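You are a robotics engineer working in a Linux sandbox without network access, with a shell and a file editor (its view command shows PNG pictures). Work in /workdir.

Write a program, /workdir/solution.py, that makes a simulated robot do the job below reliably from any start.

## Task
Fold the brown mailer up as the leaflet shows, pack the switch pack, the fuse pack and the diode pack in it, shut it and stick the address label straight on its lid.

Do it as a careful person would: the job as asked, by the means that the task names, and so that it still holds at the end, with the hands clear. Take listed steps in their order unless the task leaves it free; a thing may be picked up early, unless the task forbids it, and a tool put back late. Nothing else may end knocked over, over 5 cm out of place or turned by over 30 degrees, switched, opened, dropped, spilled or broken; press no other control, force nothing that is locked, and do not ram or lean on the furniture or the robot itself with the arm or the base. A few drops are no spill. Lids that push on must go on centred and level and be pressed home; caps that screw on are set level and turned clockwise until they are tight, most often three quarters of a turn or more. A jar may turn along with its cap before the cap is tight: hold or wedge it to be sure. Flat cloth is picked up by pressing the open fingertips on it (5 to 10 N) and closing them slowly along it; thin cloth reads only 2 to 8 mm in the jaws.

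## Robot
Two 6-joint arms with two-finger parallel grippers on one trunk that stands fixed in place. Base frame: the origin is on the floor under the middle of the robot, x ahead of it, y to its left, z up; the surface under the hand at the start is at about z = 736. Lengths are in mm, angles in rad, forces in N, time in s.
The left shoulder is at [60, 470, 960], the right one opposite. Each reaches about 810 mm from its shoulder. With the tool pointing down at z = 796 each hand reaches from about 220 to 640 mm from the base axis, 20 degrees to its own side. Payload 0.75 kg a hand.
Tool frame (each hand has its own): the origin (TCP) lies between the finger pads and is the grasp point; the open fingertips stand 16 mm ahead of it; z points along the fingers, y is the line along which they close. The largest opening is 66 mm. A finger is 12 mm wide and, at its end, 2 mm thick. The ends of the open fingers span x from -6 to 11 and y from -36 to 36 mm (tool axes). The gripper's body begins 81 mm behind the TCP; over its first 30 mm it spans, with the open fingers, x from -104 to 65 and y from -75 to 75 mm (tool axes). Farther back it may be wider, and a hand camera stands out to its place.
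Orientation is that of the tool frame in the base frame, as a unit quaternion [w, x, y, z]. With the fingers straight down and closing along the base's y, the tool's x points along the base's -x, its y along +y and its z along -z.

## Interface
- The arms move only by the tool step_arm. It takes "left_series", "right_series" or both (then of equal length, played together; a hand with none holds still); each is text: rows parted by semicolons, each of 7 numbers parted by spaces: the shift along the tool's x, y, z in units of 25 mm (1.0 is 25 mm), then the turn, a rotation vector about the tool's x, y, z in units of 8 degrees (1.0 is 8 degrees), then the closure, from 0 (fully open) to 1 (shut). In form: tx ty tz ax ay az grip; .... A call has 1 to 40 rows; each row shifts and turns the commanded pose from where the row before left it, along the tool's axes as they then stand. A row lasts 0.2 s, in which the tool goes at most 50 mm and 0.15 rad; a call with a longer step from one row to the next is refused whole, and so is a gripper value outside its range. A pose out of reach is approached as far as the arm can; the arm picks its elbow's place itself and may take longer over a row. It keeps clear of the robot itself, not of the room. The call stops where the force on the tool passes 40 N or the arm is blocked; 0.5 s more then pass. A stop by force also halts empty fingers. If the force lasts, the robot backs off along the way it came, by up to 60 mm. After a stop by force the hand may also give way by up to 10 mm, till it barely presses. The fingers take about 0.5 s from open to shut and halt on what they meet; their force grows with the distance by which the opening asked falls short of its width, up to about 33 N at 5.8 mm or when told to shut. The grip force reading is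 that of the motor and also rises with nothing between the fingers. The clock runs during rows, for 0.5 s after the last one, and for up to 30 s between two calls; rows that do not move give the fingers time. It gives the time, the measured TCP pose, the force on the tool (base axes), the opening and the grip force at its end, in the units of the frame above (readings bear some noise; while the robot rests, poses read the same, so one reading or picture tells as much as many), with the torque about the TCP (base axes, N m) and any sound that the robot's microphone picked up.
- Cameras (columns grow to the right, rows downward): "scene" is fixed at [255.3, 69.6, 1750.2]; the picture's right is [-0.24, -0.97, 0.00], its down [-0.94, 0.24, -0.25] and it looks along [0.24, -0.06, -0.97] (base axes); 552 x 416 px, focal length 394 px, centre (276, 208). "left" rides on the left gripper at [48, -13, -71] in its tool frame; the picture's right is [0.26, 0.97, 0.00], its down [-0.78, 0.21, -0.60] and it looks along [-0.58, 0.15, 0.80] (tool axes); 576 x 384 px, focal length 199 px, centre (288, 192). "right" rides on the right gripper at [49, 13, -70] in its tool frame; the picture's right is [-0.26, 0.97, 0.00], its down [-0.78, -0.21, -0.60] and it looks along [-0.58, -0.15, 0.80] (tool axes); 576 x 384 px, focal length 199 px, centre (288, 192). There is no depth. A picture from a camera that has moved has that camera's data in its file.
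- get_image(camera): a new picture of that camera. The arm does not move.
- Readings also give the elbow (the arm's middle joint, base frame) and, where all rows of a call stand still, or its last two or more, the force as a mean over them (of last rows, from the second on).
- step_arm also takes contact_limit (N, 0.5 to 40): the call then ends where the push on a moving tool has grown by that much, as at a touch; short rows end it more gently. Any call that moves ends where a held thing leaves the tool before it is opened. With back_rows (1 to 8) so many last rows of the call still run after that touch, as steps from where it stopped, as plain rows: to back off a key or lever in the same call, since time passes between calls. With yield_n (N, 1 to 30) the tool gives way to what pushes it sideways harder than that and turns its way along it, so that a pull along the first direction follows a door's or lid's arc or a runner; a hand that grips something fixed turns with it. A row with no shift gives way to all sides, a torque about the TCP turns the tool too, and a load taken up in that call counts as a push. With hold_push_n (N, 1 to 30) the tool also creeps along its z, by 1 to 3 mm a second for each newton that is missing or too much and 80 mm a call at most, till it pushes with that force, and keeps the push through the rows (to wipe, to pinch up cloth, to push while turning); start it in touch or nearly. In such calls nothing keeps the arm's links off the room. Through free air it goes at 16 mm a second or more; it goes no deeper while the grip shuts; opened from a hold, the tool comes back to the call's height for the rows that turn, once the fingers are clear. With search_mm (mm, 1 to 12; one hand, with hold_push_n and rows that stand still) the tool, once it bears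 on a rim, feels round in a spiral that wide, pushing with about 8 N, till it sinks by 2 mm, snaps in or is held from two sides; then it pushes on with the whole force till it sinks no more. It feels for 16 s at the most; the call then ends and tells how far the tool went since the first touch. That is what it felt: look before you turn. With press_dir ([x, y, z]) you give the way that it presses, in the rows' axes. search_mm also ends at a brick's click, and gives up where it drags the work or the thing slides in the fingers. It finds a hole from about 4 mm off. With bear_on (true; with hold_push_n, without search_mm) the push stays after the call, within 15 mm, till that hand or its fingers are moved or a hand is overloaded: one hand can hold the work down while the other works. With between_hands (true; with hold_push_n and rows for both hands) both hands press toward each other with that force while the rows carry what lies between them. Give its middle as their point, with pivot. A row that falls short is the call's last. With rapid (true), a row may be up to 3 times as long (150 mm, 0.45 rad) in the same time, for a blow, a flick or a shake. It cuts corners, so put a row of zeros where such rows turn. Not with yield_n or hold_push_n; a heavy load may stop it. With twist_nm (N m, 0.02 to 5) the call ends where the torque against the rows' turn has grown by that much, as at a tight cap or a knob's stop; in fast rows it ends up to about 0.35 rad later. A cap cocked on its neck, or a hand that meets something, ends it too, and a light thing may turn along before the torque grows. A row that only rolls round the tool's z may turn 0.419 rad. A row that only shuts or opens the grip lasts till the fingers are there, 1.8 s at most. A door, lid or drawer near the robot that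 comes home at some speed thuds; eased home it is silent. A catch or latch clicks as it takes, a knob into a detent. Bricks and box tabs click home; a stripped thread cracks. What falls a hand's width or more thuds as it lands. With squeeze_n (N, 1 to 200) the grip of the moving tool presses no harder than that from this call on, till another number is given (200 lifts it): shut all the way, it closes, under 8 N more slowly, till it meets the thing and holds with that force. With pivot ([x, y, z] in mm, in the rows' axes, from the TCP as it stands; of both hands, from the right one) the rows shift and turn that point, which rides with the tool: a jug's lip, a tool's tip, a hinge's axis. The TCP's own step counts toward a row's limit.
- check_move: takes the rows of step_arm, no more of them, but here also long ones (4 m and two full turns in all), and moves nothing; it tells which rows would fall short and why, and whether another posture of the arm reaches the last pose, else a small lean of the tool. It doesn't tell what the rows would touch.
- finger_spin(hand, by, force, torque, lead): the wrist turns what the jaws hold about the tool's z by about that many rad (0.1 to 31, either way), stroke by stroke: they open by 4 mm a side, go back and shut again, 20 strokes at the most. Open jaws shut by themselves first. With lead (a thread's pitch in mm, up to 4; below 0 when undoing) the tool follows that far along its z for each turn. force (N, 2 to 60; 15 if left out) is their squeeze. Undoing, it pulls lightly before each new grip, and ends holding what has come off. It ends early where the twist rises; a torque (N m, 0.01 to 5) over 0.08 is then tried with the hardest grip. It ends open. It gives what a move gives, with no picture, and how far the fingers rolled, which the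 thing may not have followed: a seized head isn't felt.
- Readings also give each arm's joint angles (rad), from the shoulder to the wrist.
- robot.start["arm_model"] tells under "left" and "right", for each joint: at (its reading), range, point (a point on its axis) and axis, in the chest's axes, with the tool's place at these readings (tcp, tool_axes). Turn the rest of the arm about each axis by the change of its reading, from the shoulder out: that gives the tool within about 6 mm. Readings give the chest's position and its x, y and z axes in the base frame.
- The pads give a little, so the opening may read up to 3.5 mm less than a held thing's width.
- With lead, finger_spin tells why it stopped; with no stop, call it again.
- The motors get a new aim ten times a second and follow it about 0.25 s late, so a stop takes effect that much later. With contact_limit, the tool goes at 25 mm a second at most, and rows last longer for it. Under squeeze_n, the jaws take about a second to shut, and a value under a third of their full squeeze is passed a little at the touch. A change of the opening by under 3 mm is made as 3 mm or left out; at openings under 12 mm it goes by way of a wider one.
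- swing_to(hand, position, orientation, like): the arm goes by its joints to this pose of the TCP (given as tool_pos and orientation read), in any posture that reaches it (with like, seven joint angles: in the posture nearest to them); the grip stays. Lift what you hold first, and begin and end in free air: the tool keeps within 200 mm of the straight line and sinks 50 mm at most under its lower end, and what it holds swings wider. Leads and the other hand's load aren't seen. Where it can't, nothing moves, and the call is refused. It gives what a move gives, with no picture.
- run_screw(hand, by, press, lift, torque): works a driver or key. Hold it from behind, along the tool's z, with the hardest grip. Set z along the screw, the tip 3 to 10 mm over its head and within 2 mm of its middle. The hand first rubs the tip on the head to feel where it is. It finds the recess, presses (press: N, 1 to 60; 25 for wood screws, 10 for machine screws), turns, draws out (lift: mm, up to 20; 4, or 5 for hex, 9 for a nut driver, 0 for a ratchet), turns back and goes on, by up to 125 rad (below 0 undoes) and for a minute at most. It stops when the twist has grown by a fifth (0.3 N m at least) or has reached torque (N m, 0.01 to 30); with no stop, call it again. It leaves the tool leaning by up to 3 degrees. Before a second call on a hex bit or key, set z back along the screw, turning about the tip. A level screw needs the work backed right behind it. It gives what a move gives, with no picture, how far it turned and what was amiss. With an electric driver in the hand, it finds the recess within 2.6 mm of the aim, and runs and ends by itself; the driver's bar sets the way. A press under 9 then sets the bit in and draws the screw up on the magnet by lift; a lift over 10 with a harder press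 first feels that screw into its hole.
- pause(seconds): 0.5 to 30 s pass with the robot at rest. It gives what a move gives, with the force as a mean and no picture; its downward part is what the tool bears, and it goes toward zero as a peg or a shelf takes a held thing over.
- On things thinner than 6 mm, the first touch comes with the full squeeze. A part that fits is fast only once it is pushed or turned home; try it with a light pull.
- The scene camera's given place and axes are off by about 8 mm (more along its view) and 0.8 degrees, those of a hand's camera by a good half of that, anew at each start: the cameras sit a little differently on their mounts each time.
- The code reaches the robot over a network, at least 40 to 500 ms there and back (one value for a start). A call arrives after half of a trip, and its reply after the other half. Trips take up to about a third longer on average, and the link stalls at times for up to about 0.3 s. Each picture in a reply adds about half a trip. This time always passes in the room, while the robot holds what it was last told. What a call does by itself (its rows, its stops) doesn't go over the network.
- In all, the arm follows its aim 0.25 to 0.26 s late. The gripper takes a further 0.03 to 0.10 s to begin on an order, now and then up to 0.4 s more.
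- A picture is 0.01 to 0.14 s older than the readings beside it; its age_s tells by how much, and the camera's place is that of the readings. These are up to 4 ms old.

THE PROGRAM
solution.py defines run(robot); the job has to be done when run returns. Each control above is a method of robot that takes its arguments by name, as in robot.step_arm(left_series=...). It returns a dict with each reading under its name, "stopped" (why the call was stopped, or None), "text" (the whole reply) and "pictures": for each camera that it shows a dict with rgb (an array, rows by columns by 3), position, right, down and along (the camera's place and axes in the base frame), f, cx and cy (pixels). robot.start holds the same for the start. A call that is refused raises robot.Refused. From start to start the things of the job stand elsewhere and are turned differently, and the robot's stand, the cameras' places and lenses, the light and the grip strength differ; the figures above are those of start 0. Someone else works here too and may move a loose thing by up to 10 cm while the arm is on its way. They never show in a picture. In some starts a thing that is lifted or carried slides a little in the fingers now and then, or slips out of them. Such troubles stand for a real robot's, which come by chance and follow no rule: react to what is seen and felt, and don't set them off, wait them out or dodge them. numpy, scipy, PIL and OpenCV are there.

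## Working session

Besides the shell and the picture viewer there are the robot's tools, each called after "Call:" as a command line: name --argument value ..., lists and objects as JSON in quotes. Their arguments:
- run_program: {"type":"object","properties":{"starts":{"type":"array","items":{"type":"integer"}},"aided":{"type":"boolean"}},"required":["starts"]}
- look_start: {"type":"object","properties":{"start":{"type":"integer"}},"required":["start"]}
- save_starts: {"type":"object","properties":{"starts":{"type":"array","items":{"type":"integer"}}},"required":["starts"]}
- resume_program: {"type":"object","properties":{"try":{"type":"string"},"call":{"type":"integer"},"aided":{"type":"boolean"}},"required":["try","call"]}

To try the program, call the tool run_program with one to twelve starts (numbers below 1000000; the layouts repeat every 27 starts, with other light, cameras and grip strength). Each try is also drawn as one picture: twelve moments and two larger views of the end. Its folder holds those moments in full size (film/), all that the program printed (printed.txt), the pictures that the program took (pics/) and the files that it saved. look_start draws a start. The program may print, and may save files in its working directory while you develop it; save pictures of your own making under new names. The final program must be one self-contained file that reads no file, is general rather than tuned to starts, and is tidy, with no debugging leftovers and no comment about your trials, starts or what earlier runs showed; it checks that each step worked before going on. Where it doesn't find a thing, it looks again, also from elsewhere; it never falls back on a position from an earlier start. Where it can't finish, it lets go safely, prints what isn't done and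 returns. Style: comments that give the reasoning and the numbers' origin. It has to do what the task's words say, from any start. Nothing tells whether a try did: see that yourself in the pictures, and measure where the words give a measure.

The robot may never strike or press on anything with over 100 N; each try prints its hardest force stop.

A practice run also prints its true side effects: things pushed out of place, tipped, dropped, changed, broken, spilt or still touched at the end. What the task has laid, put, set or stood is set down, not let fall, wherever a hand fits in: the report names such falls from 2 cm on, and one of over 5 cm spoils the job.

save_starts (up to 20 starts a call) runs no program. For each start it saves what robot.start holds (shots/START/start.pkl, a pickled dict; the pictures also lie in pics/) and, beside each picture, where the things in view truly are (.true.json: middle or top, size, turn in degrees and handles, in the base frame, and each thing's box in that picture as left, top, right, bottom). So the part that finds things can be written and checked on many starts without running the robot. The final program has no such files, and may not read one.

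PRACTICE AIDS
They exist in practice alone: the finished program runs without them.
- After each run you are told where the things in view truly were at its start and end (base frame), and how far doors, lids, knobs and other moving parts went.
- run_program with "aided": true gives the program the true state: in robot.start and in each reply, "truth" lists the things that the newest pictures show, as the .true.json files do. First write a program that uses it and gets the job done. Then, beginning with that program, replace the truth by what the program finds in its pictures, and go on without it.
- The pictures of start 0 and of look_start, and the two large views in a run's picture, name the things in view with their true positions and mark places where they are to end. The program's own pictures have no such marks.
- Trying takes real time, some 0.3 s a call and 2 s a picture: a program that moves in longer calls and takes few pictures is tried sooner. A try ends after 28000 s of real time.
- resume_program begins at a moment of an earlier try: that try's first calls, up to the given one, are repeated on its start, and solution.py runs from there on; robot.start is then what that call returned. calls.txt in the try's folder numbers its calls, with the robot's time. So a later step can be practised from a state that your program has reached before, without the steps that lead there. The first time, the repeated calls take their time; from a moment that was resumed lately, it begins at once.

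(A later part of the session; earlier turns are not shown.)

Call:
resume_program --try "048_start0" --call 52 --aided true

```text
start 0: the program crashed; ended at 179 s after 41 calls; force stops 0; side effects: none; picture: runs/056_start0/film.png
truly, at the start (base frame, mm): brown mailer middle [406.0, -111.0, 738.0], turned -129.0 degrees; switch pack middle [404.0, 105.0, 744.0], turned 122.0 degrees; brown mailer inside top [410.0, -113.0, 739.0], turned -129.0 degrees; fuse pack middle [424.0, 185.0, 744.0], turned -158.0 degrees; diode pack middle [598.0, 109.0, 744.0], turned -28.0 degrees; address label middle [674.0, 129.0, 812.0], turned -113.0 degrees; brown mailer right front ear middle [279.0, -139.0, 738.0], turned to -0.0 degrees (shut 90.0, open 0.0); brown mailer front wall middle [342.0, -59.0, 738.0], turned to 0.0 degrees (shut 90.0, open 0.0); brown mailer right outer wall middle [334.0, -200.0, 738.0], turned to -0.0 degrees (shut 90.0, open 0.0); brown mailer right wall top middle [312.0, -228.0, 738.0], turned to -0.0 degrees (shut 90.0, open 0.0); brown mailer left front ear middle [407.0, 20.0, 738.0], turned to -0.0 degrees (shut 90.0, open 0.0); brown mailer right inner wall middle [291.0, -254.0, 738.0], turned to -0.0 degrees (shut 90.0, open 0.0); brown mailer right back ear middle [405.0, -242.0, 738.0], turned to 0.0 degrees (shut 90.0, open 0.0); brown mailer back wall middle [471.0, -163.0, 738.0], turned to -0.0 degrees (shut 90.0, open 0.0); brown mailer left outer wall middle [479.0, -21.0, 738.0], turned to -0.0 degrees (shut 90.0, open 0.0); brown mailer left wall top middle [501.0, 6.0, 738.0], turned to -0.0 degrees (shut 90.0, open 0.0)
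truly, at the end (base frame, mm): brown mailer middle [415.0, -118.0, 738.0], turned -130.0 degrees; switch pack middle [404.0, 105.0, 744.0], turned 122.0 degrees; brown mailer inside top [418.0, -121.0, 739.0], turned -130.0 degrees; fuse pack middle [424.0, 185.0, 744.0], turned -158.0 degrees; diode pack middle [598.0, 109.0, 744.0], turned -28.0 degrees; address label middle [674.0, 129.0, 812.0], turned -113.0 degrees; brown mailer back wall middle [478.0, -172.0, 738.0], turned to 0.0 degrees (shut 90.0, open 0.0); brown mailer left back ear middle [543.0, -93.0, 738.0], turned to 0.0 degrees (shut 90.0, open 0.0); brown mailer front wall middle [352.0, -65.0, 738.0], turned to 0.6 degrees (shut 90.0, open 0.0); brown mailer left outer wall middle [489.0, -31.0, 738.0], turned to 0.0 degrees (shut 90.0, open 0.0); brown mailer lid middle [540.0, -225.0, 738.0], turned to -0.0 degrees (shut 90.0, open 0.0); brown mailer right back ear middle [411.0, -249.0, 738.0], turned to 0.0 degrees (shut 90.0, open 0.0); brown mailer left front ear middle [419.0, 13.0, 738.0], turned to 0.0 degrees (shut 90.0, open 0.0); brown mailer right outer wall middle [340.0, -206.0, 738.0], turned to 0.0 degrees (shut 90.0, open 0.0); brown mailer left wall top middle [512.0, -4.0, 738.0], turned to -0.0 degrees (shut 90.0, open 0.0); brown mailer left lid wing middle [602.0, -152.0, 738.0], turned to 0.0 degrees (shut 90.0, open 0.0)
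truly, parts that move: brown mailer right front ear turns from 90 (shut) to 0 (open) degrees: -0 at the start, -0 to -0 on the way, 0 at the end; brown mailer front wall turns from 90 (shut) to 0 (open) degrees: 0 at the start, 0 to 0.6 on the way, 0.6 at the end; brown mailer right outer wall turns from 90 (shut) to 0 (open) degrees: -0 at the start, -0 to 0.1 on the way, 0 at the end; brown mailer right wall top turns from 90 (shut) to 0 (open) degrees: -0 at the start, -0 to -0 on the way, -0 at the end; brown mailer left front ear turns from 90 (shut) to 0 (open) degrees: -0 at the start, -0 to -0 on the way, 0 at the end; brown mailer right inner wall turns from 90 (shut) to 0 (open) degrees: -0 at the start, -0 to -0 on the way, -0 at the end; brown mailer right back ear turns from 90 (shut) to 0 (open) degrees: 0 at the start, 0 to 0 on the way, 0 at the end; brown mailer back wall turns from 90 (shut) to 0 (open) degrees: -0 at the start, -0 to -0 on the way, 0 at the end
test
```

```bash
cd /workdir; grep -v "SAVED\|step " runs/056_start0/log.txt | cut -c1-220
```

```text
56 124s look (404.3,-109.5)/-128.8 M[406,-111,738]/-129/0 
56 124s engage L@[-65,-114,1] az-90 el0 r270 f70 R@[-25,30,3] az60 el43 r135 f0
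73 149s look (408.2,-112.2)/-130.5 M[410,-114,738]/-131/0 
77 153s engage L@[-25,-114,1] az-90 el0 r270 f70 R@[-25,30,3] az60 el43 r135 f0
93 177s look (413.0,-116.8)/-130.3 M[415,-118,738]/-130/0 
```

```bash
cd /workdir && wc src/*.py dev/*.py | tail -80
```

```text
    22    100    619 src/00_head.py
    99    317   2759 src/10_geometry.py
   154    836   6922 src/20_mailer.py
    85    636   4160 src/30_kinematics.py
   217   1279  11091 src/35_arms.py
   192   1276   9961 src/40_vision.py
   147    921   8158 src/50_room.py
   257   1826  14051 src/55_strokes.py
   173   1171   9880 src/58_planning.py
   177   1071   9664 src/60_bench.py
   144    889   8190 src/65_handling.py
    82    476   3804 src/70_folding.py
    56    189   2523 dev/aid.py
    80    341   4788 dev/base.py
    21     84   1315 dev/cal1.py
    27     87   1736 dev/cal2.py
    17     62   1173 dev/cal3.py
    34    110   2204 dev/cal4.py
    18     64   1072 dev/cal5.py
    20     55   1770 dev/col.py
     4     13    208 dev/ed.py
    58    319   4349 dev/hooks.py
    10     40    629 dev/lg.py
    31    109   2335 dev/mkrooms.py
    29    100   1311 dev/mock.py
   125    570   7894 dev/mot.py
    53    134   3380 dev/rect0.py
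    49    143   3120 dev/rect1.py
    12     34    651 dev/sheet.py
     9     81    720 dev/st.py
    22    168   1505 dev/st2.py
     4     39    487 dev/st3.py
    13     46    788 dev/st4.py
    21     61   1410 dev/t1.py
     5     24    289 dev/t10.py
    28    110   1616 dev/t11.py
     9     22    530 dev/t12.py
    26    103   1685 dev/t2.py
    32    126   2421 dev/t3.py
    13     43   1208 dev/t4.py
    13     53   1033 dev/t5.py
    19    101   1670 dev/t6.py
    12     45    800 dev/t7.py
    20     72   1426 dev/t8.py
    12     42    795 dev/t9.py
    20     81   1053 dev/tr.py
    11     42    978 dev/tr2.py
    13     39    620 dev/util.py
    14     68   1120 dev/why.py
    14     57    925 dev/x_back.py
     7     26    486 dev/x_cal.py
    29    106   2230 dev/x_creep.py
    30     94   1760 dev/x_lag.py
     9     22    535 dev/x_park.py
    32     90   2936 dev/x_pry.py
    44    140   3441 dev/x_scoop.py
  2874  15153 164184 total
```

```bash
cd /workdir && cat src/00_head.py src/10_geometry.py src/20_mailer.py src/30_kinematics.py
```

```text
"""Fold the brown mailer, pack it, shut it and label it.

Lengths are in mm and forces in N.  Joint angles are in rad, all other angles
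in degrees.  A pose is a 4 x 4 matrix; most helpers also take stacks of them.
"""
import copy
import itertools
from collections import namedtuple

import cv2
import numpy as np
from scipy import ndimage, optimize, sparse
from scipy.sparse.csgraph import dijkstra
from scipy.spatial.transform import Rotation


class Setback(Exception):
    """A step went wrong in such a way that a new look and a new try may help."""


class GiveUp(Exception):
    """The job cannot be finished."""
# ---------------------------------------------------------------------------
# Geometry
# ---------------------------------------------------------------------------

X, Y, Z = np.eye(3)
LEVEL = np.array([1.0, 1.0, 0.0])


def norm(v):
    return np.linalg.norm(v, axis=-1)


def unit(v):
    v = np.asarray(v, float)
    return v / np.maximum(norm(v), 1e-12)[..., None]


def dot(a, b):
    return (np.asarray(a) * b).sum(-1)


def sind(angle):
    return np.sin(np.radians(angle))


def cosd(angle):
    return np.cos(np.radians(angle))


def wrap(angle, period=360.0):
    return (angle + period / 2) % period - period / 2


def pose_of(axes=np.eye(3), origin=np.zeros(3)):
    axes, origin = np.asarray(axes, float), np.asarray(origin, float)
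    pose = np.zeros(np.broadcast_shapes(axes.shape[:-2], origin.shape[:-1]) + (4, 4))
    pose[..., :3, :3], pose[..., :3, 3], pose[..., 3, 3] = axes, origin, 1
    return pose


def shift(offset):
    return pose_of(origin=offset)


def rotate(pose, vector):
    return np.einsum('...ij,...j->...i', pose[..., :3, :3], np.asarray(vector, float))


def apply(pose, point):
    return rotate(pose, point) + pose[..., :3, 3]


def inverse(pose):
    back = pose_of(np.swapaxes(pose[..., :3, :3], -1, -2))
    back[..., :3, 3] = -rotate(back, pose[..., :3, 3])
    return back


def turn(axis, angle, through=np.zeros(3)):
    """Rotation about a line."""
    k = np.cross(np.eye(3), axis)
    angle = np.asarray(angle, float)[..., None, None]
    pose = pose_of(np.eye(3) + sind(angle) * k + (1 - cosd(angle)) * (k @ k))
    pose[..., :3, 3] = through - rotate(pose, through)
    return pose


def nudge(twist):
    """The small motion given by a rotation vector (rad) and a shift."""
    return pose_of(Rotation.from_rotvec(twist[..., :3]).as_matrix(), twist[..., 3:])


def twist_of(pose):
    return np.concatenate([Rotation.from_matrix(pose[..., :3, :3]).as_rotvec(), pose[..., :3, 3]], -1)


def lying(x, y, z, yaw):
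    """The pose of a thing that lies level."""
    return shift(np.stack(np.broadcast_arrays(x, y, z), -1)) @ turn(Z, yaw)


def heading(vector):
    return np.degrees(np.arctan2(vector[..., 1], vector[..., 0]))


def yaw_of(pose):
    return heading(pose[..., :3, 0])


def between(a, b, share, point=np.zeros(3)):
    """Poses from a to b in which the given point of the body goes straight."""
    share = np.asarray(share, float)[:, None]
    axes = a @ nudge(share * twist_of(inverse(a) @ b))
    return placed(axes, point, (1 - share) * apply(a, point) + share * apply(b, point))


def placed(orientation, point, target):
    """The pose with this orientation that has the body's point at the target."""
    return pose_of(orientation[..., :3, :3], target - rotate(orientation, point))
# ---------------------------------------------------------------------------
# The mailer
# ---------------------------------------------------------------------------
# Its frame lies on the table under the middle of the bottom, with x along the
# long side and y toward the lid.  The outlines are the die-cut shape of the
# flat blank in that frame.  Hinges lie halfway up the card, and their angles
# count from flat (0) toward the finished box (90).

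CARD = 3.0
MID = CARD / 2
SIDES = {'right': 1, 'left': -1}

Panel = namedtuple('Panel', 'parent hinge outward outline')


def mirrored(half):
    return half + [(-x, y) for x, y in half[::-1] if x]


def die_cut():
    panels = {}

    def add(name, parent, hinge, outward, outline, flip=(1, 1)):
        outline = np.array(outline, float) * flip
        if cv2.contourArea(outline.astype(np.float32), True) < 0:
            outline = outline[::-1]
        panels[name] = Panel(parent, np.r_[np.multiply(hinge, flip), MID],
                             np.r_[np.multiply(outward, flip), 0.0], outline)

    add('bottom', None, (0, 0), (0, 1), mirrored([(83.2, -51.5), (83.2, 51.5)]))
    add('front wall', 'bottom', (0, -51.5), (0, -1),
        mirrored([(0, -103.3), (7.5, -106.2), (11.3, -114.3), (80, -114.3), (80, -51.5)]))
    add('back wall', 'bottom', (0, 51.5), (0, 1), mirrored([(80, 51.5), (80, 114.5)]))
    add('lid', 'back wall', (0, 114.5), (0, 1), mirrored([(72.3, 114.5), (72.3, 213.8)]))
    add('tuck', 'lid', (0, 213.8), (0, 1),
        mirrored([(67.5, 213.8), (67.5, 251), (64.9, 261), (57.5, 268.3), (47.5, 271)]))
    for side, sx in SIDES.items():
        for end, sy in (('back', 1), ('front', -1)):
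            add(f'{side} {end} ear', f'{end} wall', (80, 83), (1, 0),
                [(80, 54.8), (124.5, 54.8), (127.5, 58), (127.5, 96.5), (102.5, 111.2), (80, 112.5)], (sx, sy))
        add(f'{side} outer wall', 'bottom', (83.2, 0), (1, 0),
            [(83.2, -53), (146.4, -53), (146.4, 53), (83.2, 53)], (sx, 1))
        add(f'{side} wall top', f'{side} outer wall', (146.4, 0), (1, 0),
            [(146.4, -49.5), (153, -49.5), (153, 49.5), (146.4, 49.5)], (sx, 1))
        add(f'{side} inner wall', f'{side} wall top', (153, 0), (1, 0),
            [(153, -49), (215, -46), (215, 46), (153, 49)], (sx, 1))
        add(f'{side} wing', 'lid', (72.3, 163), (1, 0),
            [(72.3, 116.9), (88, 121.3), (98, 127), (112.3, 140.6), (125.9, 159.4), (125.9, 188.9),
             (72.3, 208.3)], (sx, 1))
    return panels


PANELS = die_cut()
NAMES = list(PANELS)


def hinge_axis(name):
    return np.cross(PANELS[name].outward, Z)


def carried_by(name):
    """The panel and all that hang on it."""
    return [name] + [n for child in NAMES if PANELS[child].parent == name for n in carried_by(child)]


def edge_samples(spacing=4.0):
    """Points along every panel's outline: their panel, place and outward normal."""
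    rows = []
    for index, panel in enumerate(PANELS.values()):
        for a, b in zip(panel.outline, np.roll(panel.outline, -1, 0)):
            count = int(norm(b - a) / spacing)
            along = unit(b - a)
            rows += [[index, *(a + (b - a) * (k + 1) / (count + 1)), MID, along[1], -along[0], 0]
                     for k in range(count)]
    rows = np.array(rows)
    return rows[:, 0].astype(int), rows[:, 1:4], rows[:, 4:]


def panel_chart(scale=2, reach=280):
    """A function that tells which panel a point of the flat blank is on (-1: none)."""
    chart = np.zeros((2 * reach * scale,) * 2, np.uint8)
    for index, panel in enumerate(PANELS.values()):
        cv2.fillPoly(chart, [np.rint((panel.outline + reach) * scale).astype(np.int32)], index + 1)

    def lookup(points):
        cell = np.clip(np.rint((points[..., :2] + reach) * scale), 0, len(chart) - 1).astype(int)
        return chart[cell[..., 1], cell[..., 0]].astype(int) - 1
    return lookup


def hull_sides(outline):
    """The outward normals of a convex hull's sides, and a point on each."""
    hull = cv2.convexHull(outline.astype(np.float32))[:, 0]
    hull = np.c_[hull, np.zeros(len(hull))]
    return unit(np.cross(np.roll(hull, -1, 0) - hull, Z)), hull


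EDGE_PANEL, EDGE_POINT, EDGE_NORMAL = edge_samples()
panel_at = panel_chart()
PANEL_SIDES = {name: hull_sides(panel.outline) for name, panel in PANELS.items()}


class Mailer:
    """Where the mailer lies and how far each of its hinges is bent."""

    def __init__(self, pose=np.eye(4), angles=None):
        self.pose = pose
        self.angles = {**dict.fromkeys(NAMES, 0.0), **(angles or {})}
        self.frame = {None: pose}
        for name, panel in PANELS.items():
            self.frame[name] = self.frame[panel.parent] @ turn(hinge_axis(name), self.angles[name], panel.hinge)
        self.frames = np.array([self.frame[name] for name in NAMES])

    def at(self, pose):
        return Mailer(pose, self.angles)

    def bent(self, angles):
        return Mailer(self.pose, {**self.angles, **angles})

    def slope(self, name):
        """The sum of the hinges' angles from the bottom out to this panel."""
        return self.angles[name] + self.slope(PANELS[name].parent) if name else 0.0

    def locked(self, side):
        """Whether this side's wall is rolled in all the way."""
        return self.slope(f'{side} inner wall') > 255

    def corners(self, name):
        outline = PANELS[name].outline
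        return apply(self.frame[name], np.c_[outline, np.full(len(outline), MID)])

    def cast(self, eye, points):
        """For rays from the eye through the points: the first panel hit (-1: none)
        and how far behind the point that is."""
        back = inverse(self.frames)
        start = apply(back, eye)[:, None]
        ray = (points - eye) @ self.frames[:, :3, :3]
        share = (MID - start[..., 2]) / np.where(abs(ray[..., 2]) < 1e-9, 1e-9, ray[..., 2])
        hit = panel_at(start + share[..., None] * ray) == np.arange(len(NAMES))[:, None]
        share = np.where(hit & (share > 0), share, np.inf)
        first = share.min(0)
        return np.where(first < np.inf, share.argmin(0), -1), (first - 1) * norm(points - eye)

    def distance(self, points, names=NAMES):
        """From each point to the nearest of these panels; it comes out a little short off their corners."""
        flat = np.ascontiguousarray(points.reshape(-1, 3).T, np.float32)
        nearest = np.full(flat.shape[1], np.inf, np.float32)
        for name in names:
            normals, corners = PANEL_SIDES[name]
            normals = rotate(self.frame[name], np.vstack([Z, normals]))
            offsets = dot(normals, apply(self.frame[name], np.vstack([MID * Z, corners])))
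            beyond = np.float32(normals) @ flat - np.float32(offsets)[:, None]
            nearest = np.minimum(nearest, np.maximum(abs(beyond[0]) - MID, 0) ** 2 + beyond[1:].max(0, initial=0) ** 2)
        return np.sqrt(nearest).reshape(points.shape[:-1])
# ---------------------------------------------------------------------------
# The arms' kinematics and shape
# ---------------------------------------------------------------------------
# Six joints: waist, shoulder, elbow, forearm roll, wrist pitch, tool roll.  At
# zero the arm points straight up.  The lengths
# follow from the joints' places in robot.start["arm_model"].

UPPER_ARM, FOREARM, HAND = 305.85, 300.0, 199.7
JOINT_AXES = Z, Y, Y, Z, Y, Z
SHOULDER = {'left': np.array([60.0, 470.0, 960.0]), 'right': np.array([60.0, -470.0, 960.0])}
# The joints' ranges less a margin.  The wrist pitch stays well above zero and
# the elbow bent, because the robot's own solver loses its way at both.
JOINT_LOW = np.array([-2.6, -1.2, 0.3, -2.95, 0.3, -2.95])
JOINT_HIGH = np.array([2.6, 1.37, 2.7, 2.95, 2.1, 2.95])

OPEN = 66.0
# A fingertip is a chisel edge at this z of the tool, between these two x.
TIP_Z, TIP_X = 15.5, (-1.0, 8.5)
TIP = np.array([np.mean(TIP_X), 0.0, TIP_Z])
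FINGER_TAPER = 0.38  # how much thicker a finger gets per mm from its tip


def link_frames(shoulder, q):
    """The frames of the six joints and, last, of the tool."""
    frames = [shift(shoulder)]
    for j, (axis, length) in enumerate(zip(JOINT_AXES, (0, 0, UPPER_ARM, FOREARM, 0, 0))):
        frames.append(frames[-1] @ shift(length * Z) @ turn(axis, np.degrees(q[..., j])))
    return frames[1:] + [frames[-1] @ shift(HAND * Z)]


def forward(shoulder, q):
    return link_frames(shoulder, q)[-1]


def backward(shoulder, tool):
    """Joints for a tool pose, elbow up and wrist pitch positive.  Out of reach,
    the elbow comes out straight, which is outside its allowed range."""
    wrist = apply(tool, -HAND * Z) - shoulder
    cos_elbow = np.clip((dot(wrist, wrist) - UPPER_ARM ** 2 - FOREARM ** 2) / (2 * UPPER_ARM * FOREARM), -1, 1)
    waist, elbow = np.arctan2(wrist[..., 1], wrist[..., 0]), np.arccos(cos_elbow)
    lift = (np.arctan2(norm(wrist[..., :2]), wrist[..., 2])
            - np.arctan2(FOREARM * np.sin(elbow), UPPER_ARM + FOREARM * cos_elbow))
    forearm = (turn(Z, np.degrees(waist)) @ turn(Y, np.degrees(lift + elbow)))[..., :3, :3]
    m = np.swapaxes(forearm, -1, -2) @ tool[..., :3, :3]
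    return np.stack([waist, lift, elbow, np.arctan2(m[..., 1, 2], m[..., 0, 2]),
                     np.arccos(np.clip(m[..., 2, 2], -1, 1)), np.arctan2(m[..., 2, 1], -m[..., 2, 0])], -1)


def joint_margin(q):
    """How far (rad) the nearest joint is from its end.  The wrist bends less toward
    the side of the big camera, which would meet the forearm."""
    camera_side = 2.1 - 0.55 * np.clip(-1.3 * np.cos(q[..., 5]), 0, 1) - q[..., 4]
    return np.minimum(np.minimum(q - JOINT_LOW, JOINT_HIGH - q).min(-1), camera_side)


def hand_balls(gap):
    """Balls (x, y, z, radius in the tool frame) that fill the hand at this opening."""
    balls = []
    for back in (3, 8, 15, 24, 36, 52, 70):  # each finger is a wedge that widens from its tip
        r = min(1 + 0.21 * back, 14)
        balls += [(x, side * (gap / 2 + 0.95 * r), TIP_Z - back, r) for side in (-1, 1)
                  for x in (TIP_X[0] - 0.4 * back + r, TIP_X[1] + 0.24 * back - r)]
    balls += [(x, y, -90, 15) for x in (-10, 10) for y in (-63, 63)]  # the ends of the fingers' rail
    balls += [(0, y, -95, 24) for y in (-36, 36)]
    balls += [(52, 0, -84, 19), (-80, 0, -112, 32)]  # the two cameras
    balls += [(-4, 0, -112, 38), (0, 0, -158, 36), (0, 0, -HAND, 42)]  # motors and wrist
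    return np.array(balls, float)


# The fingers' tips, middles and roots and the hand's body; they suffice for coarse checks.
SPARSE = np.r_[4, 7, 16, 19, 24:39]


def moved_balls(pose, balls):
    centres = balls[:, :3] @ np.swapaxes(pose[..., :3, :3], -1, -2) + pose[..., None, :3, 3]
    return np.concatenate([centres, np.broadcast_to(balls[:, 3:], centres.shape[:-1] + (1,))], -1)


FOREARM_BALLS = np.array([(0, 0, z, 40) for z in (0, 60, 120, 180, 240)], float)


def balls_apart(a, b):
    """The least gap between two sets of balls."""
    gaps = norm(a[..., :, None, :3] - b[..., None, :, :3]) - a[..., :, None, 3] - b[..., None, :, 3]
    return gaps.min((-1, -2))
```

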